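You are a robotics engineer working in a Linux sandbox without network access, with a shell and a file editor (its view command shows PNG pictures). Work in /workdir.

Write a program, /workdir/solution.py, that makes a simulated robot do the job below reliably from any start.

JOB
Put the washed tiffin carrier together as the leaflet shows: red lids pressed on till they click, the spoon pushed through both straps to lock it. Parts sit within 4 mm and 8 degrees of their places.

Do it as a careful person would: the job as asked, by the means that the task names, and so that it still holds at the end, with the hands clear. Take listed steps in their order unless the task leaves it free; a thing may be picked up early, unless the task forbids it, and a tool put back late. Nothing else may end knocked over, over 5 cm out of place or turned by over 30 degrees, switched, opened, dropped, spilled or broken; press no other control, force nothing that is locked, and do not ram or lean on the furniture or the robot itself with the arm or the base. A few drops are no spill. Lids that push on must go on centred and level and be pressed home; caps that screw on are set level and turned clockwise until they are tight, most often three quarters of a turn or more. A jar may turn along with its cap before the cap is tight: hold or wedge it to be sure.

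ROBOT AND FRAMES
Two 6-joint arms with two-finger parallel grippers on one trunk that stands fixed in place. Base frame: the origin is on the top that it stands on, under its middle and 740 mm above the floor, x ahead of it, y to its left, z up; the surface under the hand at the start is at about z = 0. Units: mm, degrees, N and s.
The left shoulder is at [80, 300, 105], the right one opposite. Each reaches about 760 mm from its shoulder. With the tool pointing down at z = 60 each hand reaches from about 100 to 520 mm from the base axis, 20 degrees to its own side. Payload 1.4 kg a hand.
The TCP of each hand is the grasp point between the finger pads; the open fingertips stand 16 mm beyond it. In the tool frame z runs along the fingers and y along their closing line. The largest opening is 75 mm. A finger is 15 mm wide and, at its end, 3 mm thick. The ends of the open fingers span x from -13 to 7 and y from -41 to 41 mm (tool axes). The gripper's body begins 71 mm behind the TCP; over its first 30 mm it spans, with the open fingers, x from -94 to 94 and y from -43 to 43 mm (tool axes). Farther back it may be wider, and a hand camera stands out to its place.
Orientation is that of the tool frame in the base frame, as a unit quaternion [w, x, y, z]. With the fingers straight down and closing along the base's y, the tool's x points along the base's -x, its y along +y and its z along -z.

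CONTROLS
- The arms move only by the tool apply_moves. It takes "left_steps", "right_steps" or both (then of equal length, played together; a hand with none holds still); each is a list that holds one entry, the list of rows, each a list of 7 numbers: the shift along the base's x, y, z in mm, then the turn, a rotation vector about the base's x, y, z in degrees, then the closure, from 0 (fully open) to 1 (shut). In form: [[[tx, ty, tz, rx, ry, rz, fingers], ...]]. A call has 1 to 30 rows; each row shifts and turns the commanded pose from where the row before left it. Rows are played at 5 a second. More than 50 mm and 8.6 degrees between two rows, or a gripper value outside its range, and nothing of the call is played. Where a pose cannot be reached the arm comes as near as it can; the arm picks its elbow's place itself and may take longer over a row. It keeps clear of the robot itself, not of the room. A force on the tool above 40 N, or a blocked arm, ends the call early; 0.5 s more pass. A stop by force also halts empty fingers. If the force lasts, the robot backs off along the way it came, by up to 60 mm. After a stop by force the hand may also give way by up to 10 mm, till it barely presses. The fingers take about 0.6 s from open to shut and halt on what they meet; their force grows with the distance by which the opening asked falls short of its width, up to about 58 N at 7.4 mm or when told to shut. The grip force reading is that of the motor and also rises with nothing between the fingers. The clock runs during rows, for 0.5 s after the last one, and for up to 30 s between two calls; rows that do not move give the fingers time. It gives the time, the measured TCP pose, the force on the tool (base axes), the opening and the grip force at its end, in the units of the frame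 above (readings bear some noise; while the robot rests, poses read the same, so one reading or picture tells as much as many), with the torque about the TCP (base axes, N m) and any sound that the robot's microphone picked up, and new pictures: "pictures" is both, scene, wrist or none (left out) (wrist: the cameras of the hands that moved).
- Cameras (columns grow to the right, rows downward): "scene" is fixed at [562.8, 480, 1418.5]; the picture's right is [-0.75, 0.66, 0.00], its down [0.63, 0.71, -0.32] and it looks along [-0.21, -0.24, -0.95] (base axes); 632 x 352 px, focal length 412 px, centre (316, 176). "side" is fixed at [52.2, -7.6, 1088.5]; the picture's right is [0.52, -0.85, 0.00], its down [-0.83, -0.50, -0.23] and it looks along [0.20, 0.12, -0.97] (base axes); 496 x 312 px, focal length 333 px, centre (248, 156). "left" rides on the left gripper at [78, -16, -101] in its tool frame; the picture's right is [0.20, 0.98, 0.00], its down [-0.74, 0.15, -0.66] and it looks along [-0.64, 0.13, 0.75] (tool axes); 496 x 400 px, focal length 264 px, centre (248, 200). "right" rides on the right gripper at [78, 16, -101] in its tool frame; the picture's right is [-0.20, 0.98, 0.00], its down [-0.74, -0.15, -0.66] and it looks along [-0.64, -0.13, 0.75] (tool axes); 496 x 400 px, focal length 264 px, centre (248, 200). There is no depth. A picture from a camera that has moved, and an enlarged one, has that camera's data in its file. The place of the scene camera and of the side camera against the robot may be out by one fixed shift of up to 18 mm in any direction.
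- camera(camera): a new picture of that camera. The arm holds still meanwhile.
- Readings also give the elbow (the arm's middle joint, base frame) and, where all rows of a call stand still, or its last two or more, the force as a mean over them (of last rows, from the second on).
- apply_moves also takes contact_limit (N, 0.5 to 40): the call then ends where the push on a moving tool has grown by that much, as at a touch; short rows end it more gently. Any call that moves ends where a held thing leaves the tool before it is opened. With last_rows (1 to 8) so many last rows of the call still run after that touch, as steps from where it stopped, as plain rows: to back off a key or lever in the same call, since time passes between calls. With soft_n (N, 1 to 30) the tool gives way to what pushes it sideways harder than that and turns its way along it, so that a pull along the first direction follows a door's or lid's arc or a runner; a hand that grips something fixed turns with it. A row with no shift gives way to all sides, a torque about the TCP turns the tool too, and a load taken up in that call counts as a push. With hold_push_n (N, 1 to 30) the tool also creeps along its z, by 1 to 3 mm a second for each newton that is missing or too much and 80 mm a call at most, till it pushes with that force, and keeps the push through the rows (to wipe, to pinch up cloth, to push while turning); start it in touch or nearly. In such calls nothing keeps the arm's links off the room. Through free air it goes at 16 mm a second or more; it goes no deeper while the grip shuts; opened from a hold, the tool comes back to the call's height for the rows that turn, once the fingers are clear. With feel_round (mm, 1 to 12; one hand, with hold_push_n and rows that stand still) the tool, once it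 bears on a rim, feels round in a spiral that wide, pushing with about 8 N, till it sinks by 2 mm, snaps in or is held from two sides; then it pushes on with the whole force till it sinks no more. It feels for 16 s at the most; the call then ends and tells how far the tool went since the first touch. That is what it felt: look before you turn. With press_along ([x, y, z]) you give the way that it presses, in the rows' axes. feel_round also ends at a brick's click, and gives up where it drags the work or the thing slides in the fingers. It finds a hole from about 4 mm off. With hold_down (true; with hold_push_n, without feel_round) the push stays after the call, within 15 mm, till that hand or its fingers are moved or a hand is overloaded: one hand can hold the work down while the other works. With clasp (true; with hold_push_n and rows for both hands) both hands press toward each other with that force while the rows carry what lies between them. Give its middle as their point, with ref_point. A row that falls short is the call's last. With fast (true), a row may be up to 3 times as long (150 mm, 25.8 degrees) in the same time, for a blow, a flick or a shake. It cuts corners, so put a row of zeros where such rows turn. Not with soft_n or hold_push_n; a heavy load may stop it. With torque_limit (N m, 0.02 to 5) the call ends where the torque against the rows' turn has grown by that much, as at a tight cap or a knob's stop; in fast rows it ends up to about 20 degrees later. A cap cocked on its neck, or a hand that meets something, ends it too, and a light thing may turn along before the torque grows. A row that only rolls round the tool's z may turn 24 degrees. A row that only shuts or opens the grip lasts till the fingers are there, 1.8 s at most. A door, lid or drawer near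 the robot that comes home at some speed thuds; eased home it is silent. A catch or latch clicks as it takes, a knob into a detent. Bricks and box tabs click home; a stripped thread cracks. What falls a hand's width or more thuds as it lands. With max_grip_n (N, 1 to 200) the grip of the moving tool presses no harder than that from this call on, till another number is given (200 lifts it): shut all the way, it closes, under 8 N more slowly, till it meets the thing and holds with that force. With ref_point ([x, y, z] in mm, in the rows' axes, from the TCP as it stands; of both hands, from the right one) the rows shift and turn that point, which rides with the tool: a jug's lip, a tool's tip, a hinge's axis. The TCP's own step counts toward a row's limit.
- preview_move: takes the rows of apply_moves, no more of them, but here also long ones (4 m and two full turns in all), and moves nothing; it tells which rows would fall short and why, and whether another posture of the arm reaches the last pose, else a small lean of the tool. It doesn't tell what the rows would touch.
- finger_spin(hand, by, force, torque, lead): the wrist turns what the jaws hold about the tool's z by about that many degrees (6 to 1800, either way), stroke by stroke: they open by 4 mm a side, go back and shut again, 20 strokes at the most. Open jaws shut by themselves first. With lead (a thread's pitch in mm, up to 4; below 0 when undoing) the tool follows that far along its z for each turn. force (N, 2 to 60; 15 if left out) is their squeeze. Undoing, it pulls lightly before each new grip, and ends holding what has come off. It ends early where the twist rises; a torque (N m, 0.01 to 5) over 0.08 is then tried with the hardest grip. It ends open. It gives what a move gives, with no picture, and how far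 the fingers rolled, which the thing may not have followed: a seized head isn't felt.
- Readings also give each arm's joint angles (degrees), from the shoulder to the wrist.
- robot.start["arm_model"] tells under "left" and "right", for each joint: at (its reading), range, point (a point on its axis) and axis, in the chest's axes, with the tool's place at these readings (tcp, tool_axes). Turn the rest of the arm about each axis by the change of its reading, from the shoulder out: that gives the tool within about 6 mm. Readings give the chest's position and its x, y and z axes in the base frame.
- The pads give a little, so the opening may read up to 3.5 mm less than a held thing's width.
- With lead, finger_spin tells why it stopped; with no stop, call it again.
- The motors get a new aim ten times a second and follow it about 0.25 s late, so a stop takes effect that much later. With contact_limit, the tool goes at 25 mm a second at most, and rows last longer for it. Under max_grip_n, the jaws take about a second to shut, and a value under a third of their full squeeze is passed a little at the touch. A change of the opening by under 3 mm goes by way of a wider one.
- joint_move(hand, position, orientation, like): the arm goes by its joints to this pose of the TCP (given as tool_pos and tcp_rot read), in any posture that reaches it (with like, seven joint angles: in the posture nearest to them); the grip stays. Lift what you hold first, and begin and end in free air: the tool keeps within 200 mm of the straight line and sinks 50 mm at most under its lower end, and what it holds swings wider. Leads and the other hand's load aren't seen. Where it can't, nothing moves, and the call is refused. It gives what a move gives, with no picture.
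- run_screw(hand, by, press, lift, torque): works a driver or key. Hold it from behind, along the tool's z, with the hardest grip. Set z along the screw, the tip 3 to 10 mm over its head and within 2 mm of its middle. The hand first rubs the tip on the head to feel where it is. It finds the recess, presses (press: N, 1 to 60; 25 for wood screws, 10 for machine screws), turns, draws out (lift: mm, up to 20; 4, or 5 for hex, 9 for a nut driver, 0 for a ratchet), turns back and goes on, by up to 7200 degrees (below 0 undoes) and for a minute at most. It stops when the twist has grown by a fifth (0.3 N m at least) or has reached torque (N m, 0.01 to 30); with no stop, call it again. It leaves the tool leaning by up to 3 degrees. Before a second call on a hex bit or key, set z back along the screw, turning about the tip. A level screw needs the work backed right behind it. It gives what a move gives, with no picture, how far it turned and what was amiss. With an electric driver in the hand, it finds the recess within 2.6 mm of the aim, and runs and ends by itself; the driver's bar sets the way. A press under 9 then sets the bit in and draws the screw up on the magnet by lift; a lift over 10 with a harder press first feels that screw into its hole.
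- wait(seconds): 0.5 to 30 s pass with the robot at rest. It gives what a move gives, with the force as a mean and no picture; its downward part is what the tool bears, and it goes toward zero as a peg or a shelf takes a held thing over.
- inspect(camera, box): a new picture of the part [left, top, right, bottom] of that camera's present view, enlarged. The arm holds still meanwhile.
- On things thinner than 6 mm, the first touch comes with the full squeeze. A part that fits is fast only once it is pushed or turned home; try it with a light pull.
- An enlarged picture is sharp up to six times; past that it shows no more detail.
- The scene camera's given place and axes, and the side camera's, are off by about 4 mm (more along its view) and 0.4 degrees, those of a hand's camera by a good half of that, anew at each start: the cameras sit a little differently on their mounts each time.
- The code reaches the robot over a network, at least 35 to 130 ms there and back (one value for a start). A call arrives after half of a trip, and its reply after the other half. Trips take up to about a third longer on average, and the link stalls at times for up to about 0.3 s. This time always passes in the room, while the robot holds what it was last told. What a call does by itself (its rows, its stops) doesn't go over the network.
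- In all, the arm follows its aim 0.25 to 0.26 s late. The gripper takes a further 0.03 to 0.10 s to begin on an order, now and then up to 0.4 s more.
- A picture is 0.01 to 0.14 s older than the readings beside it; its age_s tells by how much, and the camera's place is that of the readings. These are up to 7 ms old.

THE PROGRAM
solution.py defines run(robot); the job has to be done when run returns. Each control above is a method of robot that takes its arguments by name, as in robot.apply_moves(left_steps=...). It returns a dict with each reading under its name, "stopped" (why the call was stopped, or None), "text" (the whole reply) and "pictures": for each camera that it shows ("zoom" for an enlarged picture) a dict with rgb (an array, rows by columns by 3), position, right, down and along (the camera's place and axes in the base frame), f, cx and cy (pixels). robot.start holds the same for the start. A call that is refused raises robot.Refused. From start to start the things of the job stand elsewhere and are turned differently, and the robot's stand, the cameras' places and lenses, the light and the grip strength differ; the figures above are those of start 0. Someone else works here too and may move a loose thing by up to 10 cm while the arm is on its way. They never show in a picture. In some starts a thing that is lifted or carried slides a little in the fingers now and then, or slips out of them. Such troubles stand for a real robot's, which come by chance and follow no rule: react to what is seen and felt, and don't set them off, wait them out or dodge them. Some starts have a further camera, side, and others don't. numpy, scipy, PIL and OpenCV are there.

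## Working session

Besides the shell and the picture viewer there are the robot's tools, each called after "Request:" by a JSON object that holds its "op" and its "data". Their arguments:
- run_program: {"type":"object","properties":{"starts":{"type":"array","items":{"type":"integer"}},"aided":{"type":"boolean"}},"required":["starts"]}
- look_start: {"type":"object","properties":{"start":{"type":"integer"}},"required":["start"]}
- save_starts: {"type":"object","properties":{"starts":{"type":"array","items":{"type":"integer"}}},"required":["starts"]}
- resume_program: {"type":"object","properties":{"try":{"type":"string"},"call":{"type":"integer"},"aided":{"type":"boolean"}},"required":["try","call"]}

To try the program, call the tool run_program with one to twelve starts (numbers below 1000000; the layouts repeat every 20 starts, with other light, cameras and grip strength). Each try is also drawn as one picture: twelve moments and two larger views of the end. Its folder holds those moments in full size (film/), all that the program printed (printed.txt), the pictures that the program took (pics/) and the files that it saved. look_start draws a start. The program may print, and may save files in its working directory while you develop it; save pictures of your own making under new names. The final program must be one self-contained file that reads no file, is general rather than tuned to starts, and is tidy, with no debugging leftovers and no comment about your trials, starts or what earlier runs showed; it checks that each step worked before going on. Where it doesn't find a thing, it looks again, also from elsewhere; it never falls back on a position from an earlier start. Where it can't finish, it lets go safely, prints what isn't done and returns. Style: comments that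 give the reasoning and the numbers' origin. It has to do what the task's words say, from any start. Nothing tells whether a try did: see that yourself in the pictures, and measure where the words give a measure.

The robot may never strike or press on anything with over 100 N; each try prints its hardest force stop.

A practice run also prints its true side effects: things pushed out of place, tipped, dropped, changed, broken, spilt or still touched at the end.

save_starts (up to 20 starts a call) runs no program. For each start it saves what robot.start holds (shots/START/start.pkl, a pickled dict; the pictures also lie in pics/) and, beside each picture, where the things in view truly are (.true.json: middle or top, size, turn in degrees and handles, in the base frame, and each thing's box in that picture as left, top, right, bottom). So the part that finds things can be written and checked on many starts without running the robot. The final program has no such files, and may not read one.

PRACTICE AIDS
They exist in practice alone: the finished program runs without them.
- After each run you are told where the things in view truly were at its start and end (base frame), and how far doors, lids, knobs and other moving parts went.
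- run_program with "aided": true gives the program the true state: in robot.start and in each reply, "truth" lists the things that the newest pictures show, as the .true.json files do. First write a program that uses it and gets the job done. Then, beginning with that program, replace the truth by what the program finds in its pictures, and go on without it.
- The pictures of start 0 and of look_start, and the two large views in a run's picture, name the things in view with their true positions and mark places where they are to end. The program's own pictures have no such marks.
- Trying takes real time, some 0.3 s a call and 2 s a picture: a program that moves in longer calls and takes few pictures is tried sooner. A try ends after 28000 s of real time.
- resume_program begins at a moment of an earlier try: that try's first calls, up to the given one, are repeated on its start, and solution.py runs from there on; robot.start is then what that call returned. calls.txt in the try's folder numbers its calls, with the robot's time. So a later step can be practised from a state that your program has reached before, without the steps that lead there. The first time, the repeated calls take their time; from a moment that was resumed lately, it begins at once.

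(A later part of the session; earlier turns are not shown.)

```bash
cd /workdir; cat src/c_vision.py src/d_tracking.py
```

```text
# ======================================================================================
# Pictures, and fitting a part's edges to them
# ======================================================================================


class Picture:
    """One picture with its lens data; `frame` is the camera's pose as the robot reads it."""

    BINS = 12  # edge directions told apart in the coarse search

    def __init__(self, data):
        self.rgb = np.ascontiguousarray(data["rgb"])
        self.height, self.width = self.rgb.shape[:2]
        self.f = float(data["f"])
        self.centre = np.array([data["cx"], data["cy"]]) - 0.5  # pixel middles are at n + 0.5
        axes = np.stack([data["right"], data["down"], data["along"]], axis=1)
        self.frame = pose(data["position"], Rotation.from_matrix(axes).as_matrix())

    def pixels(self, points):
        """Where points, given in the camera's axes, show."""
        return self.centre + self.f * points[..., :2] / np.maximum(points[..., 2:], 1.0)

    def inside(self, pixels, border=3):
        return ((pixels >= border) & (pixels < np.array([self.width, self.height]) - border)).all(-1)

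    @staticmethod
    def sample(image, pixels):
        flat = pixels.reshape(-1, pixels.shape[-2], 2).astype(np.float32)
        values = cv2.remap(image, flat, None, cv2.INTER_LINEAR, borderMode=cv2.BORDER_REPLICATE)
        return values.reshape(pixels.shape[:-1] + image.shape[2:])

    def slopes(self):
        """Colour slopes along columns and rows, in units of the picture's own grain."""
        # The root evens out the contrast of edges in dark and in bright places.
        smooth = cv2.GaussianBlur(np.sqrt(self.rgb.astype(np.float32) + 8), (0, 0), 0.8)
        dx = cv2.Scharr(smooth, -1, 1, 0) / 32
        dy = cv2.Scharr(smooth, -1, 0, 1) / 32
        grain = np.percentile(norm(dx[::3, ::3]) + norm(dy[::3, ::3]), 35) / 2
        scale = np.float32(1 / np.clip(grain, 0.035, 0.08))
        return dx * scale, dy * scale

    def gaps(self):
        """For each edge direction, a map of the distance to the nearest such edge, in quarter pixels."""
        dx, dy = self.slopes
        xx, yy, xy = (np.einsum("ijk,ijk->ij", a, b) for a, b in ((dx, dx), (dy, dy), (dx, dy)))
        angle = 0.5 * np.arctan2(2 * xy, xx - yy)
        strength = 20 * np.sqrt(np.hypot(xx - yy, 2 * xy))
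        edges = cv2.Canny((strength * np.cos(angle)).astype(np.int16), (strength * np.sin(angle)).astype(np.int16),
                          45, 90, L2gradient=True) > 0
        maps = []
        for k in range(self.BINS):
            free = np.ones(edges.shape, np.uint8)
            free[edges] = np.abs(wrapped(np.degrees(angle[edges]) - 180 * k / self.BINS, 180)) > 16
            maps.append(cv2.convertScaleAbs(np.minimum(cv2.distanceTransform(free, cv2.DIST_L2, 3), 64), alpha=4))
        return np.stack(maps)

    def only(self, colour):
        """The same picture, but blind to edges that don't border on this colour (None: any)."""
        if colour is None:
            return self
        hue, spread, saturation = colour
        hsv = cv2.cvtColor(cv2.blur(self.rgb, (2, 2)), cv2.COLOR_RGB2HSV_FULL).astype(np.float32)
        right = (np.abs(wrapped(hsv[..., 0] * 360 / 256 - hue)) < spread) & (hsv[..., 1] > 255 * saturation) & (hsv[..., 2] > 25)
        near = cv2.dilate(cv2.erode(right.astype(np.uint8), np.ones((2, 2))), np.ones((9, 9)))
        result = copy.copy(self)
        result.slopes = [slope * near[..., None] for slope in self.slopes]
        vars(result).pop("gaps", None)
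        return result


def nearness(reach):
    """For each value of a map of gaps: 1 on an edge, fading over `reach` pixels."""
    return 1 / (1 + (np.arange(256, dtype=np.float32) / 4 / reach) ** 2)


def direction_bins(normals):
    return np.round(np.arctan2(normals[:, 1], normals[:, 0]) * Picture.BINS / np.pi).astype(int) % Picture.BINS


def balanced(values, labels):
    """A mean over edge points in which a small feature (a knob, a prong) counts nearly as much as a long edge."""
    _, feature, counts = np.unique(labels, return_inverse=True, return_counts=True)
    return float(np.average(values, weights=np.minimum(counts, 20)[feature] / counts[feature]))


class Outline:
    """The edge points of a shape that a camera can see, as they fall in a picture."""

    def __init__(self, picture, shape, in_camera, blockers=()):
        eye = inverse(in_camera)[:3, 3]
        points, tangents, labels = shape.edges_seen_from(eye)
        seen = carry(in_camera, points)
        keep = picture.inside(picture.pixels(seen)) & (seen[:, 2] > 20)
        for solid, solid_in_camera in blockers:
            back = inverse(solid_in_camera)
            keep[keep] = ~solid.hides(carry(back, seen[keep]), back[:3, 3])
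        points, seen, self.labels = points[keep], seen[keep], labels[keep]
        self.count = len(points)
        self.pixels = picture.pixels(seen)
        # How a point's pixel moves when the point moves along the shape's own axes.
        lens = np.zeros((self.count, 2, 3))
        lens[:, 0, 0] = lens[:, 1, 1] = 1
        lens[:, :, 2] = -seen[:, :2] / seen[:, 2:]
        lens = (lens * (picture.f / seen[:, 2])[:, None, None]) @ in_camera[:3, :3]
        along = unit(np.einsum("nij,nj->ni", lens, tangents[keep]))
        self.normals = np.stack([-along[:, 1], along[:, 0]], axis=1)
        swing = np.radians(np.cross(np.eye(3)[None], points[:, None]))
        self.motion = np.concatenate([lens, lens @ np.swapaxes(swing, 1, 2)], axis=2)
        self.across = np.einsum("ni,nij->nj", self.normals, self.motion)
        self.points = points

    def lie(self, picture, reach):
        """How well the outline lies near clear edges, from 0 to 1."""
        return balanced(self.edges_nearby(picture, reach)[1].max(axis=1), self.labels) if self.count else 0.0

    def edges_nearby(self, picture, reach):
        """Across each point: the offsets (pixels) of the picture's edges and how clear they are."""
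        offsets = np.arange(-reach, reach + 0.25, 0.5)
        spots = self.pixels[:, None] + offsets[None, :, None] * self.normals[:, None]
        nx, ny = self.normals[:, None, :1], self.normals[:, None, 1:]
        along = np.stack([-self.normals[:, 1], self.normals[:, 0]], axis=1)[:, None]
        dx, dy = (sum(picture.sample(slope, spots + k * along) for k in (-1.5, 0, 1.5)) / 3
                  for slope in picture.slopes)
        across, sideways = norm(dx * nx + dy * ny), norm(dy * nx - dx * ny)
        before, here, after = across[:, :-2], across[:, 1:-1], across[:, 2:]
        peak = (here > before) & (here >= after) & (here > 2 * sideways[:, 1:-1]) & (here > 1.6)
        vertex = 0.25 * (before - after) / np.minimum(before - 2 * here + after, -1e-6)
        return offsets[1:-1] + np.clip(vertex, -0.5, 0.5), peak * here ** 2 / (here ** 2 + 16)


class Fit:
    """A shape's pose in a camera's axes, how sure it is, and how much of the outline backs it."""

    def __init__(self, in_camera, information, matched, labels):
        self.in_camera, self.information = in_camera, information
        self.matched, self.labels = matched, labels
        self.count = len(matched)
        self.support, self.likeness = float(matched.mean()), balanced(matched, labels)


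def search_pose(picture, shape, guess, covariance, blockers, size):
    """The few poses within the uncertainty of a guess whose outlines lie best on the edges.

    A swarm of poses is drawn from the uncertainty and scored on blurred edge maps; the best
    breed the next, narrower swarm, which is scored on sharper maps.
    """
    outline = Outline(picture, shape, guess, blockers)
    if outline.count < 12:
        return []
    chosen = np.linspace(0, outline.count - 1, min(outline.count, 140)).astype(int)
    points, bins = outline.points[chosen].astype(np.float32), direction_bins(outline.normals[chosen])
    values, vectors = np.linalg.eigh(covariance)
    root = vectors * np.sqrt(np.maximum(values, 1e-12))
    effect = outline.across[chosen] @ root  # pixels across the edges for each sigma
    gains, ways = np.linalg.eigh(effect.T @ effect / len(chosen))
    gains = np.sqrt(np.maximum(gains, 1e-9))
    rng = np.random.default_rng(0)

    def scores(swarm, reach):
        steps = swarm @ root.T
        frames = np.zeros((len(swarm), 4, 4), np.float32)
        frames[:, :3, :3], frames[:, :3, 3], frames[:, 3, 3] = rotation(steps[:, 3:]), steps[:, :3], 1
        pixels = np.rint(picture.pixels(carry(guess @ frames, points))).astype(int)
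        gaps = picture.gaps[bins, np.clip(pixels[..., 1], 0, picture.height - 1), np.clip(pixels[..., 0], 0, picture.width - 1)]
        return nearness(reach)[gaps].mean(axis=1) - 0.004 * (swarm ** 2).sum(axis=1)

    def best_apart(swarm, score, spacing, count):
        spots, picked = swarm @ ways * gains, []
        score = score.copy()
        while len(picked) < count and np.isfinite(score).any():
            picked.append(int(np.argmax(score)))
            score[norm(spots - spots[picked[-1]]) < spacing] = -np.inf
        return swarm[picked]

    reaches = [r for r in (10, 5, 2.5) if r < gains.max() / 1.5] + [1.2]
    swarm = rng.normal(size=(size, 6)) * 1.3
    swarm[0] = 0
    for reach in reaches:
        for share in (1.0, 0.5):
            parents = best_apart(swarm, scores(swarm, reach), share * reach, size // 180)
            spread = np.minimum(0.6 * share * reach / gains, 0.7)
            swarm = np.repeat(parents, 50, axis=0)
            swarm += (rng.normal(size=swarm.shape) * spread) @ ways.T * (np.arange(len(swarm)) % 50 > 0)[:, None]
    return [nudged(guess, root @ best) for best in best_apart(swarm, scores(swarm, 1.2), 1.5, 1 + size // 1000)]


def refine_pose(picture, shape, start, guess, covariance, blockers=()):
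    """Least squares on the distances between outline and edges; far or faint edges count less.

    Blur makes dark things look smaller and bright ones larger. So a seventh unknown lets the
    outline swell by a fraction of a pixel, lest that be taken for a change of distance.
    """
    prior = np.pad(np.linalg.inv(covariance), (0, 1))
    prior[6, 6] = 1 / 0.35 ** 2
    current, fit = start, None
    for sigma in (2.0, 1.2, 0.8):
        outline = Outline(picture, shape, current, blockers)
        if outline.count < 12:
            return None
        spokes = outline.pixels - outline.pixels.mean(axis=0)
        across = np.column_stack([outline.across, (outline.normals * spokes).sum(axis=1) / norm(spokes).mean()])
        offsets, clarity = outline.edges_nearby(picture, 3 * sigma + 1)
        away, step = np.append(step_between(guess, current), 0), np.zeros(7)
        for _ in range(4):
            misfit = offsets - (across @ step)[:, None]
            likely = clarity * np.exp(-0.5 * (misfit / sigma) ** 2)
            likely /= likely.sum(axis=1, keepdims=True) + 0.12
            # Neighbouring points share their errors: some 30 of them are independent, each to 0.5 pixel.
            weight = min(1.0, 30 / outline.count) / 0.5 ** 2
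            information = weight * (across.T * likely.sum(axis=1)) @ across
            pull = weight * across.T @ (likely * offsets).sum(axis=1)
            step = np.linalg.solve(information + prior, pull - prior @ away)
        current = nudged(current, step[:6])
        misfit = offsets - (across @ step)[:, None]
        matched = np.minimum((clarity * np.exp(-0.5 * (misfit / 1.0) ** 2)).max(axis=1) / 0.6, 1)
        swell = information[:6, 6]
        information = information[:6, :6] - np.outer(swell, swell) / (information[6, 6] + prior[6, 6])
        fit = Fit(current, information, matched, outline.labels)
    fit.surprise = float(step_between(guess, current) @ prior[:6, :6] @ step_between(guess, current))
    fit.score = fit.support - 0.004 * fit.surprise
    return fit


def fit_pose(picture, shape, guess, covariance, blockers=(), size=3000):
    """The best fit of a shape near a guess of its pose in the camera's axes, or None."""
    starts = search_pose(picture, shape, guess, covariance, blockers, size)
    fits = [refine_pose(picture, shape, start, guess, covariance, blockers) for start in starts]
    return max((fit for fit in fits if fit), key=lambda fit: fit.score, default=None)

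# ======================================================================================
# Where things are: a tree of poses, with one Kalman filter for all their errors
#
# The arms' readings are off by several degrees, and the cameras sit loosely on their mounts.
# These errors stay put, so each picture of a part also teaches the filter about the arm.
# ======================================================================================


def variances(*sigmas):
    return np.diag(np.square(np.array(sigmas, float)))


def passed_down(local):
    """How a small step of a pose shows in the axes of another that is fixed to it at `local`."""
    turn, result = local[:3, :3].T, np.zeros((6, 6))
    result[:3, :3] = result[3:, 3:] = turn
    result[:3, 3:] = turn @ np.radians(np.cross(np.eye(3), local[:3, 3])).T
    return result


class Node:
    """A pose relative to a parent (None: the base frame). Its error is a step in its own axes."""

    def __init__(self, parent, local):
        self.parent, self.local, self.slot = parent, local, None

    @property
    def pose(self):
        return self.local if self.parent is None else self.parent.pose @ self.local

    @property
    def place(self):
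        return self.pose[:3, 3]

    def own_sway(self):
        return np.eye(6)

    def correct(self, step):
        self.local = nudged(self.local, step)

    def rides_on(self, other):
        return self is other or (self.parent is not None and self.parent.rides_on(other))


class Links(Node):
    """The tool's pose from the joints. The errors: six joint offsets, and the arm's shift and tilt on its foot."""

    def __init__(self, side, joints):
        self.parent, self.slot, self.side = None, None, side
        self.home, self.errors = joints, np.zeros(11)
        self.set_joints(joints)

    def set_joints(self, joints):
        self.joints = joints
        trials = self.errors + np.vstack([np.zeros(11), 0.01 * np.eye(11)])
        mounts = np.tile(np.eye(4), (len(trials), 1, 1))
        mounts[:, :3, :3] = rotation(np.pad(trials[:, 9:], ((0, 0), (0, 1))))
        # The readings are truest where the hand starts, so the shift counts from there.
        homes = mounts @ tool_pose(self.side, self.home + trials[:, :6])
        mounts = shifted(mounts, trials[:, 6:9] + tool_pose(self.side, self.home)[:3, 3] - homes[:, :3, 3])
        tools = mounts @ tool_pose(self.side, joints + trials[:, :6])
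        self.offsets, self.mount, self.local = self.errors[:6], mounts[0], tools[0]
        steps = inverse(tools[0]) @ tools[1:]
        self._sway = np.hstack([steps[:, :3, 3], rotation_vector(steps)]).T / 0.01

    def own_sway(self):
        return self._sway

    def correct(self, step):
        self.errors = self.errors + step
        self.set_joints(self.joints)


class Part(Node):
    def __init__(self, kind, parent, local):
        super().__init__(parent, local)
        self.kind, self.shape = kind, kind.shape
        self.confirmed = False  # whether a hand's camera has seen it from close by
        self.seat = None  # where it was last left

    @property
    def solid(self):
        return Placed(self.shape, self.pose)

    @property
    def lineage(self):
        """The part, and one after the other the parts that it stands on."""
        return [self] + (self.parent.lineage if isinstance(self.parent, Part) else [])

    @property
    def footing(self):
        return self.lineage[-1]


class Belief:
    """The joint uncertainty of all nodes."""

    def __init__(self):
        self.nodes, self.covariance = [], np.zeros((0, 0))

    def add(self, node, *sigmas):
        size = len(self.covariance)
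        node.slot = slice(size, size + len(sigmas))
        self.covariance = np.pad(self.covariance, (0, len(sigmas)))
        self.nodes.append(node)
        self.loosen(node, variances(*sigmas))
        return node

    def loosen(self, node, covariance):
        self.covariance[node.slot, node.slot] += covariance

    def sway(self, node):
        """The step of a node's pose in the base frame for each error of the state."""
        if node is None:
            return np.zeros((6, len(self.covariance)))
        result = passed_down(node.local) @ self.sway(node.parent)
        if node.slot:
            result[:, node.slot] += node.own_sway()
        return result

    def relative(self, node, base):
        """A node's pose in the axes of another, and the sway of that."""
        local = node.pose if base is None else inverse(base.pose) @ node.pose
        return local, self.sway(node) - passed_down(local) @ self.sway(base)

    def doubt(self, node, base):
        sway = self.relative(node, base)[1]
        return sway @ self.covariance @ sway.T

    def learn(self, node, base, found, information, doubt):
        """Take in a fit of a node's relative pose that was made with `doubt` as its prior."""
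        local, sway = self.relative(node, base)
        cross = self.covariance @ sway.T
        change = cross @ np.linalg.solve(doubt, step_between(local, found))
        self.covariance -= cross @ np.linalg.solve(np.eye(6) + information @ doubt, information) @ cross.T
        self.covariance = (self.covariance + self.covariance.T) / 2
        for other in self.nodes:
            other.correct(change[other.slot])

    def assume(self, node, base, local, information):
        """Take in that a node stands at this relative pose."""
        doubt = self.doubt(node, base) + 1e-6 * np.eye(6)
        present = self.relative(node, base)[0]
        step = doubt @ np.linalg.solve(np.eye(6) + information @ doubt, information @ step_between(present, local))
        self.learn(node, base, nudged(present, step), information, doubt)

    def transform(self, node, rows):
        """Replace a node's errors by this blend of all errors."""
        self.covariance[node.slot] = rows @ self.covariance
        self.covariance[:, node.slot] = self.covariance @ rows.T

    def hand_over(self, node, parent):
        """From now on the node moves with this parent."""
        node.local, sway = self.relative(node, parent)
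        node.parent = parent
        self.transform(node, sway)

    def reset(self, node, parent, local, *sigmas):
        """Forget where a node was."""
        node.parent, node.local = parent, local
        self.transform(node, np.zeros((6, len(self.covariance))))
        self.loosen(node, variances(*sigmas))

    def fade(self, node, kept, sigmas):
        """Let a small error partly give way to a fresh one of this size."""
        rows = np.zeros((6, len(self.covariance)))
        rows[:, node.slot] = kept * np.eye(6)
        self.transform(node, rows)
        node.local = nudged(np.eye(4), kept * step_between(np.eye(4), node.local))
        self.loosen(node, (1 - kept ** 2) * variances(*sigmas))
```

View /workdir/tmp/a.png

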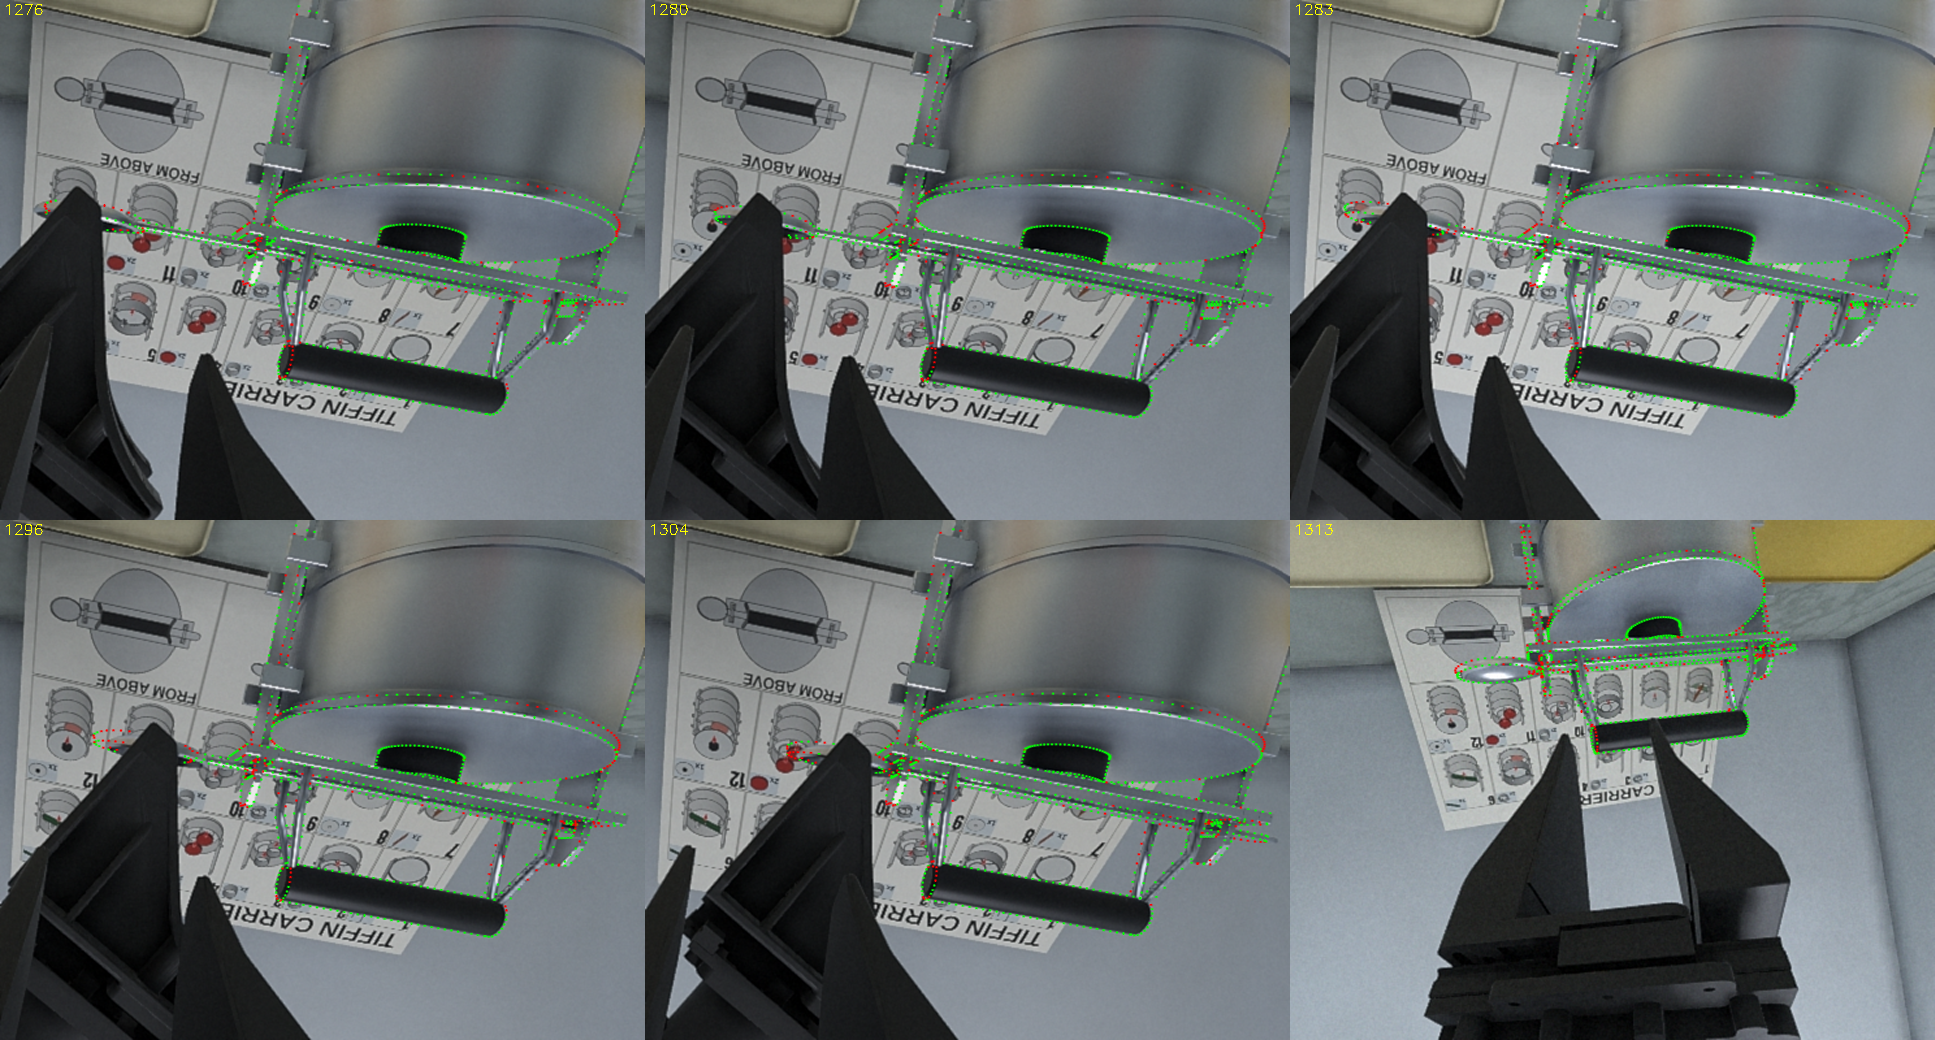

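```bash
cd /workdir; for r in 70 72 76 79; do echo "== $r"; awk '/PUT spoon/{f=1} f' runs/032_start$r/log.txt | grep -E "PICK|PLACE|enter|slid |after|watch|TROUBLE|see.*spoon" | awk '{print}' | sed -E 's/ +/ /g; s/^\[([0-9]+) [0-9]+s\]/\1/; s/see [0-9]+ spoon://' | cut -c1-100 > tmp/sp$r.txt; grep -B14 TROUBLE tmp/sp$r.txt; done
```

```text
== 70
1179  OK 0.89/1/216 [-0.6 0.6 0.6 0. 0. -0.5] sd [1.7 3. 4.9]
1184  OK 0.80/2/214 0.81/0/211 [-0.4 -1. -0. 0. 0. 0.1] sd [1. 0.7 0.9]
1191 PLACE right spoon
1193  OK 0.76/1/202 0.75/0/202 [-1.1 -0.2 0.3 -0. -0.1 0. ] sd [1.6 3.7 2.6]
1197 watch 38 1.3162210315796106
1200  OK 0.85/2/202 [-0. 0.1 -0.4 -0.7 -0.1 0. ] sd [1.1 0.2 0.6]
1201  OK 0.89/16/85 [ 0.7 0.1 -1.3 -1. -0.1 -0.1] sd [1. 1.1 0.5]
1205  OK 0.81/1/203 0.81/0/202 [-0.2 0.1 0.1 0.1 0.1 0. ] sd [0.6 0.1 0.4]
1206  OK 0.91/4/105 [ 0.4 0.2 -0.5 -0.4 -0.1 -0. ] sd [0.6 0.8 0.3]
1215  OK 0.83/1/203 0.83/0/203 [-0.1 0. 0.2 0.1 0.1 0.1] sd [0.5 0.1 0.4]
1216  OK 0.91/2/105 [-0.2 0.3 -0.4 -0.3 -0.1 0. ] sd [0.7 0.9 0.4]
1216 enter 156.2 0 False [154.01 0.3 0.55 0.22] [154.01 0.13 -0.27 -0.5 -0.23 -0.22]
1219  OK 0.81/4/183 [-0. 0.1 0.7 0.1 0.4 0. ] sd [0.5 0.1 0.4]
1220  OK 0.88/7/109 [-0.1 0.1 0.3 -0.1 0.5 0. ] sd [0.6 0.8 0.3]
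1222 TROUBLE the spoon sticks on its way in
== 72
1370  OK 0.70/5/140 [-1.1 -0.1 0.6 -0. 0.3 -0. ] sd [0.8 0.1 0.4]
1371  OK 0.77/4/188 [-0.8 -0. -0.6 -0. -0.3 -0. ] sd [2.1 0.3 0.3]
1374  OK 0.75/1/133 [ 0.2 0. 0.1 0. 0.1 -0. ] sd [0.8 0.1 0.4]
1375  OK 0.78/2/190 [ 0.3 0.1 -0.4 0. -0.2 0. ] sd [2.1 0.3 0.3]
1378  OK 0.69/1/143 [-0.4 -0.1 -0. 0.1 -0.1 0. ] sd [0.7 0.1 0.4]
1379  OK 0.74/1/191 [ 1.2 0. -0.1 -0. 0. 0. ] sd [2.1 0.3 0.3]
1381  OK 0.68/3/142 [-0.7 -0.1 0.1 0. -0.1 0. ] sd [0.6 0.1 0.4]
1382  OK 0.82/10/180 [-5.3 -0. -0.4 0. 0. -0. ] sd [2.1 0.2 0.2]
1382 slid [ 4.09 -0.04 -2.19 1.47 -1.51 -1.12]
1391  NO 0.52/13/139 [ 1.7 0.2 -0.4 0. 0.1 0. ] sd [0.7 0.1 0.4]
1392  OK 0.79/2/173 [-0.8 -0. -0.2 -0. 0.1 -0. ] sd [2.1 0.3 0.4]
1392 enter 22.900000000000002 0 False [16.46 1.57 0.34 0.47] [16.46 -1.42 0.69 0.28 -0.19 0.47]
1395  OK 0.75/20/64 [ 3. 0.1 -0.2 0. 0.2 0. ] sd [0.8 0.1 0.4]
1396  OK 0.76/24/131 [0.8 0.2 1.7 0. 0.3 0. ] sd [0.6 0.3 0.4]
1406 TROUBLE the spoon sticks on its way in
--
1437 enter 156.2 0 False [151.77 2.93 0.34 0.1 ] [151.77 1.61 2.45 0.17 -0.29 0.1 ]
1440  OK 0.84/0/178 [-0. -0. -0. -0. 0. 0.] sd [0.4 0. 0.4]
1441  OK 0.76/1/189 [-0.3 0.1 -0. -0. -0.2 0. ] sd [0.5 0.6 0.3]
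1444  OK 0.70/0/167 [-0. -0.1 -0.1 0. -0. 0. ] sd [0.3 0. 0.4]
1445  OK 0.72/0/190 [ 0. 0.1 -0.2 -0. -0. 0. ] sd [0.5 0.5 0.3]
1448  OK 0.68/1/155 [-0. -0.1 -0.1 0. -0.1 0. ] sd [0.3 0. 0.4]
1449  OK 0.75/0/191 [ 0. 0.1 0.1 -0. -0. 0. ] sd [0.5 0.4 0.3]
1452  OK 0.62/0/137 [-0. -0. 0. 0. 0. -0.] sd [0.3 0. 0.4]
1453  OK 0.71/1/192 [ 0.2 0.1 -0.1 -0. -0.2 0. ] sd [2.1 0.4 0.3]
1456  OK 0.67/1/129 [-0.4 -0.1 -0.1 0. -0.1 0. ] sd [0.8 0. 0.4]
1457  OK 0.72/4/189 [-0.7 0.1 0.6 -0. 0. 0. ] sd [2.1 0.3 0.3]
1460  OK 0.60/2/136 [ 0.4 -0.1 0. 0. 0.1 -0. ] sd [0.9 0. 0.4]
1461  OK 0.78/11/193 [ 5.9 -0. -0.3 0. -0.3 0. ] sd [2.1 0.3 0.3]
1461 slid [-4.42 0.09 2.95 0.14 -0.88 -0.06]
1469 TROUBLE the spoon sticks on its way in
== 76
1005  OK 0.83/3/177 0.87/4/183 [-1.2 -0.2 -0.8 0.1 0.1 -0. ] sd [0.8 0.2 0.7]
1006  OK 0.91/4/88 [ 1.8 -0.1 1.2 0.6 -0. -0.1] sd [1. 0.8 0.8]
1010  OK 0.77/1/178 0.83/1/185 [-0.5 0. -0.3 -0. 0. -0.1] sd [0.5 0.1 0.5]
1011  OK 0.90/1/101 [ 0.5 0. 0.2 0.2 -0.1 -0. ] sd [0.6 0.6 0.6]
1023  OK 0.82/2/184 0.84/1/184 [-0.2 -0.2 -0.5 -0.2 -0.2 0. ] sd [0.5 0.1 0.4]
1024  OK 0.95/9/114 [-0. -1.7 0.8 0.5 -0.1 -0.2] sd [0.8 0.9 0.6]
1024 enter 156.2 0 False [160.43 3.4 5.97 0.76] [160.43 -3.06 1.48 -5.84 -1.26 -0.83]
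1027  OK 0.75/1/187 0.81/3/186 [-0.2 -0.1 -0.2 -0.1 -0. 0.1] sd [0.4 0.1 0.4]
1028  OK 0.92/1/104 [-0.1 0.1 -0.3 0. -0. 0. ] sd [0.6 0.5 0.5]
1040  OK 0.75/1/186 0.77/1/189 [-0.1 -0.1 -0. -0.1 0. 0. ] sd [0.4 0.1 0.4]
1041  OK 0.89/3/108 [ 0.3 -0.3 0.7 0.2 0.1 -0. ] sd [0.7 0.5 0.5]
1041 enter 156.2 1 False [153.9 2.2 6.5 0.92] [153.9 -0.54 2.14 -6.45 -0.83 -0.96]
1044  OK 0.82/6/196 [-0.1 -0.3 -0.1 0. -0.1 0.1] sd [0.4 0.1 0.4]
1045  OK 0.89/13/123 [-0.2 -1.1 1.2 0.1 0.5 0.2] sd [0.7 0.8 0.6]
1047 TROUBLE the spoon sticks on its way in
--
1061  OK 0.82/1/169 0.87/5/184 [-0.1 -0.1 -0.2 0. 0. -0. ] sd [0.3 0.1 0.4]
1062  OK 0.89/4/91 [ 1.2 0.3 0.8 -0. 0. 0. ] sd [0.7 0.7 0.6]
1066  OK 0.79/3/191 0.84/0/195 [-0.1 -0.1 -0.2 -0.1 0. 0.1] sd [0.3 0.1 0.4]
1067  OK 0.90/7/110 [ 0. -0.5 0.7 0.1 -0.3 -0.1] sd [0.5 0.5 0.5]
1076  OK 0.75/5/193 0.83/1/186 [-0.1 -0.2 -0.1 -0.1 0.1 0.1] sd [0.3 0.1 0.4]
1077  OK 0.89/3/111 [ 0.8 -0.1 0.5 0.1 0. -0. ] sd [0.6 0.6 0.5]
1077 enter 156.2 0 False [155.37 8.6 5.98 2.89] [155.37 -8.54 1.02 -5.95 -0.61 -2.93]
1080  OK 0.74/4/192 0.79/1/197 [-0.1 -0.2 0.1 -0.1 0.2 0.1] sd [0.3 0.1 0.4]
1081  OK 0.91/2/107 [ 0.2 0. -0.4 0.2 -0.2 -0.1] sd [0.5 0.6 0.5]
1089  OK 0.75/3/192 0.83/4/191 [-0.1 -0.2 -0. -0.1 0.1 0.1] sd [0.3 0.1 0.4]
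1090  OK 0.89/1/113 [-0.2 -0.3 0.2 0.1 -0. -0. ] sd [0.6 0.5 0.5]
1090 enter 156.2 1 False [154.06 2.04 6. 0.08] [154.06 -0.44 1.99 -5.89 -1.12 -0.13]
1093  OK 0.82/5/193 [-0.1 -0.3 0.3 0. 0.2 0.1] sd [0.3 0.1 0.4]
1094  OK 0.84/20/126 [-0.1 -0.7 1.8 0. 0.7 0.2] sd [0.5 0.5 0.5]
1096 TROUBLE the spoon sticks on its way in
--
1127  OK 0.87/2/220 [-0.5 -0.1 0.4 -0.1 -0.1 0.1] sd [0.8 0.6 0.7]
1132  OK 0.83/3/216 0.83/1/216 [-0.4 0.8 0.2 -0.1 -0.3 -0.1] sd [0.8 0.7 0.7]
1137 PLACE left spoon
1139  OK 0.93/1/202 [-0.1 -1.6 -2.4 0.1 -1.6 1. ] sd [1.7 4.1 2.4]
1144 watch 35 0.9209343089202371
1147  OK 0.80/3/202 0.80/0/202 [ 0.2 -0.1 -0.6 -0.4 -0.2 0.1] sd [0.9 0.2 0.6]
1148  OK 0.89/6/88 [1.6 0.8 0.4 0.2 0.1 0.2] sd [0.9 0.7 0.6]
1152  OK 0.76/1/202 0.81/4/197 [-0.1 -0.1 -0.2 -0.1 -0. 0.1] sd [0.5 0.1 0.4]
1153  OK 0.88/3/108 [ 0.1 -0.3 0.3 0.4 -0.2 -0.1] sd [0.5 0.5 0.4]
1159  OK 0.82/1/202 0.82/0/202 [-0.1 -0.1 0. -0.2 0.1 0.1] sd [0.4 0.1 0.4]
1160  OK 0.87/0/113 [ 0.1 -0.1 0.1 0.2 0. -0. ] sd [0.6 0.4 0.4]
1160 enter 156.2 0 False [153.46 1.95 5.94 0.12] [153.46 -0.47 1.89 -5.89 -0.75 0.08]
1163  OK 0.78/9/185 [-0.1 -0.4 0.8 0. 0.3 0.1] sd [0.4 0.1 0.4]
1164  NO 0.82/30/122 [ 0.4 -0.6 2.4 -0.3 0.9 0.1] sd [0.6 0.5 0.5]
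1166 TROUBLE the spoon sticks on its way in
== 79
1067  OK 0.87/11/219 0.87/0/219 [-0.4 1.4 -1.1 0. -0.8 -0.8] sd [1.5 1.1 0.9]
1074  OK 0.87/5/217 [-0.3 -1.2 -0.6 -0. -0.5 0.1] sd [0.9 0.7 0.8]
1079 PLACE left spoon
1081  OK 0.85/8/139 0.88/3/154 [-4.1 -0.9 1.5 -0.7 0.3 0.2] sd [1.7 4.1 2.4]
1085 watch 50 1.158355963128415
1088  OK 0.81/6/137 0.82/0/138 [-0.1 0. -1.1 -0.3 -0.9 -0.1] sd [0.9 0.2 0.8]
1089  OK 0.75/11/148 [-0.3 -0.2 -1. 0.1 -0.8 0.1] sd [0.9 1.2 0.6]
1093  OK 0.81/0/140 0.81/0/143 [ 0.1 0.1 -0. 0. -0. -0. ] sd [0.6 0.1 0.4]
1094  OK 0.71/2/178 [-0. 0.4 -0.4 0.1 -0.2 0.1] sd [0.8 1. 0.5]
1101  OK 0.78/0/140 0.78/0/142 [ 0. 0.1 0.1 -0. 0. -0. ] sd [0.4 0.1 0.4]
1102  OK 0.68/1/177 [ 0.4 0. -0.3 0.1 -0.1 0. ] sd [0.6 0.8 0.4]
1102 enter 156.2 0 False [152.14 1.65 5.66 0.23] [152.14 -0.1 1.65 -5.66 -0.01 0.23]
1105  OK 0.81/4/139 [ 0. -0.1 0.7 0. 0.4 0.1] sd [0.4 0.1 0.4]
1106  OK 0.76/17/167 [ 0.4 -0.4 0.9 0.4 -0.3 -0.1] sd [0.5 0.7 0.4]
1108 TROUBLE the spoon sticks on its way in
```

```bash
cd /workdir; cat src/i_job.py src/j_run.py; grep -n -i "spoon" src/b_shapes*.py src/d_kinds.py src/g_finding.py src/f_cell.py
```

```text
# ======================================================================================
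# The job
# ======================================================================================

THINGS = (YELLOW_TRAY, CREAM_TRAY, FRAME, TWO_WELL_TIN, TWO_WELL_TIN, GROOVED_TIN, *[POT] * 4, *[POT_LID] * 4,
          LONG_DIVIDER, SHORT_DIVIDER, FLAT_LID, KNOB_LID, HANDLE, SPOON)
HANDLE_LEVEL = 163.0  # the top of the knob, on which the handle's plate lies


def follow_leaflet(frame, put):
    """Go through the leaflet's steps. `put` fills a seat, and returns the part that is then in it."""
    def tier(kind, below):
        step = 4.0 if below is frame else below.kind.height - TIN_FOOT
        level = below.place[2] - frame.place[2] + step
        # Its body has to go between the straps, a tin's prongs have to take them between them, and its foot has to nest.
        passes = (TIN_FOOT,) if kind is KNOB_LID else (TIN_FOOT, kind.height - 14)
        gates = [STRAP_TOP - level - height for height in passes] + [6]
        return put(Tier(kind, below, (0, 0, step), gates, 1.6, STRAP_TOP + 10 - level, frame))

    def fill(tin):
        pots = [put(Seat(POT, tin, (0, side * WELL, TIN_FLOOR), (3,), 2.2, 65)) for side in BOTH]
        for side, pot in zip(BOTH, pots):
            # A lid would pass the tin's rim with only 2 mm to spare, so it comes down nearer to the middle.
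            put(Seat(POT_LID, pot, (0, 0, POT_HEIGHT - POT_LID_SKIRT), (8,), 1.2, guide=tin, swerve=-2.5 * side))
        return tin

    deep = tier(GROOVED_TIN, fill(tier(TWO_WELL_TIN, frame)))
    floor = (0, 0, TIN_FLOOR)
    put(Grooves(LONG_DIVIDER, deep, floor, (GROOVE_TOP - TIN_FLOOR,), 0.7, 72, early=9))
    put(Grooves(SHORT_DIVIDER, deep, floor, (GROOVE_TOP - TIN_FLOOR, DIVIDER_HEIGHT / 2), 0.7, 72, yaw=90, early=6))
    put(Seat(FLAT_LID, deep, (0, 0, TIN_FLOOR + DIVIDER_HEIGHT), (25, 3), 1.9, 115))  # from above the straps
    tier(KNOB_LID, fill(tier(TWO_WELL_TIN, deep)))
    put(Seat(HANDLE, frame, (0, 0, HANDLE_LEVEL), (STRAP_TOP - HANDLE_LEVEL, 3), 1.6, 35))
    gates = [strap - SPOON_TIP - Windows.HOME for strap in (STRAP_OUT, -STRAP_IN)]
    put(Windows(SPOON, frame, (0, 0, WINDOW_LOW + SHAFT / 2), gates, 1.5, gates[0] + 22, early=0.1))


class Job(Handling):
    def __init__(self, robot):
        super().__init__(robot)
        self.undone = list(THINGS[3:])

    def clear_hands(self):
        """Open the empty hands that are down among the things, and raise them."""
        for arm in self.arms:
            if arm.tool.place[2] < 260:
                with contextlib.suppress(Trouble):  # if it can't rise, the next move plans its own way out
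                    if not arm.held and arm.opening < arm.width + 1:
                        self.set_opening(arm, arm.width + LET_GO)
                    self.withdraw(arm, 40)

    def persist(self, step, *arguments):
        """Do a step; if something goes amiss, find out how things stand now and do it again."""
        trouble = None
        for attempt in range(8):
            try:
                if trouble:
                    self.clear_hands()
                    if isinstance(trouble, Lost):
                        self.refind(trouble.part)
                    elif attempt % 2 == 0:
                        self.put_down()
                return step(*arguments)
            except Trouble as error:
                trouble = error
                say("TROUBLE", error)
        raise trouble

    def put_down(self):
        """Stand a held part on the table, so that it can be taken anew."""
        for arm in self.arms:
            if arm.held:
                best, most = None, -np.inf
                for place in self.stands(arm.held):
                    seat = self.table_seat(arm.held.kind, place)
                    ease = self.rate_seat(arm, seat, inverse(arm.held.local)[None]).max()
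                    if ease > most:
                        best, most = seat, ease
                    if most > 0:
                        break
                if best is None:
                    raise Trouble(f"there is no place to put the {arm.held.kind.name} down")
                self.place(arm, best)

    def put(self, seat):
        def step():
            if seat.base.footing in self.missing:
                self.known(FRAME)
            arm = next((arm for arm in self.arms if arm.held), None)
            askew = seat.part in self.parts and seat.part.parent is seat.base
            self.place(arm or self.fetch(seat, [seat.part] if askew else self.known(seat.kind)), seat)
            return seat.part

        part = self.persist(step)
        self.undone.remove(seat.kind)
        for arm in self.arms:
            arm.shunned.clear()
        return part

    def learn_arm(self, arm):
        frame = self.known(FRAME)[0]
        self.rest(self.other(arm))
        self.calibrate(arm, frame)
        return frame

    def rehearse(self, place, tolls):
        """What the hardest step would lack if the frame stood at this place. `tolls` holds one for each kind and arm."""
        def put(seat):
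            if seat.kind in tolls:
                eases = np.array([self.rate_seat(arm, seat, seat.kind.grips) - seat.kind.costs - toll
                                  for arm, toll in zip(self.arms, tolls[seat.kind])])
                lacks.append(AMPLE * (seat.kind is not LONG_DIVIDER) - eases.max())  # it passes close by a strap anywhere
                if seat.focus is not None and max(lacks) < AMPLE:
                    hand, seat.choice, grip = np.unravel_index(np.argmax(eases), eases.shape)
                    seat.hold = inverse(seat.kind.grips[grip])
                    seat.part = Part(seat.kind, self.arms[hand].tool, seat.hold)
                    lacks.append(AMPLE * (self.watch_post(self.arms[hand], seat) is None))
            self.parts.append(Part(seat.kind, seat.base, inverse(seat.base.pose) @ seat.pose @ seat.on_way(seat.way, 0)))
            return self.parts[-1]

        real, self.parts, lacks = self.parts, [Part(FRAME, None, place)], [0.0]
        follow_leaflet(self.parts[0], put)
        self.parts = real
        say("rehearse", place[:3, 3], round(yaw_of(place)), np.array(lacks))
        return max(lacks)

    def site_frame(self):
        """Leave the frame where it stands, unless a later step would be hard or out of reach there."""
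        self.put_down()
        frame, tolls = self.known(FRAME)[0], {}
        # Small parts are easily passed from hand to hand; for a large one there may be no room on the table.
        for kind in (TWO_WELL_TIN, GROOVED_TIN, KNOB_LID, LONG_DIVIDER, SHORT_DIVIDER, HANDLE, SPOON):
            takes = self.rate_picks(self.known(kind)[0]).max(axis=(1, 2)) > 0
            tolls[kind] = np.where(takes, 0, 6 if kind.circle else 0.5)
        lack = self.rehearse(frame.pose, tolls)
        if lack > AMPLE / 2:
            self.move_aside(frame, lambda place: self.rehearse(place, tolls), lack - 1.5)
        return frame

    def prepare(self):
        self.survey(THINGS)
        for arm in self.arms:
            self.persist(self.learn_arm, arm)
        return self.persist(self.site_frame)

    def assemble(self, frame):
        follow_leaflet(frame, self.put)
        for arm in self.arms:
            self.rest(arm)

    def give_up(self):
        """Leave the hands empty and clear, as far as that can be done."""
        for step in (self.clear_hands, self.put_down, *[functools.partial(self.rest, arm) for arm in self.arms]):
            with contextlib.suppress(Trouble):
                step()


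def run(robot):
    job = Job(robot)
    try:
        job.assemble(job.prepare())
        print("The tiffin carrier is put together and locked.")
    except (Trouble, Missing, robot.Refused) as reason:
        job.give_up()
        print(f"Not done, because {reason}. Still to be put in: {', '.join(kind.name for kind in job.undone) or 'nothing'}.")
src/b_shapes1.py:16:TRAY_FLOOR, TRAY_RIM, SPOON_REST = 4.0, 10.0, 11.0
src/b_shapes1.py:114:SPOON_TIP, SPOON_NECK, SPOON_BOWL = -100.5, 50.0, 80.5  # along the spoon; its weight lies short of the neck
src/b_shapes1.py:118:def spoon_shape():
src/b_shapes1.py:119:    """The spoon's x runs along the middle of its shaft, from the tip to the bowl."""
src/b_shapes1.py:120:    shape, edge = Shape(), [(SPOON_TIP, 0), (SPOON_TIP, 2), (-96.5, 4.5), (15, 4.5), (61, 3)]
src/b_shapes1.py:126:    shape.line(*(ring + (SPOON_BOWL, 0, 2)), label="bowl").oval((SPOON_BOWL, 0, -0.5), (20.3, 13.3, 3.6), "bowl")
src/b_shapes1.py:127:    levels = [size * ring[::2] + (SPOON_BOWL, 0, z) for size, z in ((0.98, 1.7), (0.96, -1.4), (0.5, -3.4))]
src/b_shapes1.py:171:    """The two blocks on which the spoon lies, in the spoon's axes."""
src/b_shapes1.py:172:    zs = (-SPOON_REST, -SHAFT / 2)
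src/d_kinds.py:86:def spoon_grips():
src/d_kinds.py:91:    bowl = [(pinch(SPOON_BOWL + 2, 0, -6.5, heading, tilt), abs(tilt - 25) / 25 + extra)
src/d_kinds.py:110:SPOON = Kind("spoon", spoon_shape(), 360, 1, 27, spoon_grips(), thinnest=9)
src/d_kinds.py:111:HOLDER, RESTS = Kind("holder", holder_shape(), 180), Kind("spoon rests", rests_shape(), 360)
src/g_finding.py:3:LIKE = {POT: 0.72, SPOON: 0.78, HANDLE: 0.62}
src/g_finding.py:6:          (POT_LID, LONG_DIVIDER, SHORT_DIVIDER, HANDLE), (POT, SPOON))
src/g_finding.py:10:FIXTURES = {LONG_DIVIDER: HOLDER, SHORT_DIVIDER: HOLDER, SPOON: RESTS}
src/g_finding.py:67:        doubt = variances(2.5, 2.5, 3 if kind is SPOON else 1, 0.4, 0.4, 3 if kind.period else 0.1) + far_or_near(back @ part.pose)
src/g_finding.py:79:            for place in likely_places(own, kind, TRAY_FLOOR / 2 + (kind is SPOON) * SPOON_REST):
src/g_finding.py:88:            # Each feature has to show: but for its bowl, the spoon looks like any straight rim.
src/g_finding.py:103:        on_rests = part.kind is SPOON
src/g_finding.py:104:        self.belief.reset(part, None, upright(*place[:2, 3], floor + on_rests * SPOON_REST, yaw_of(place)),
```

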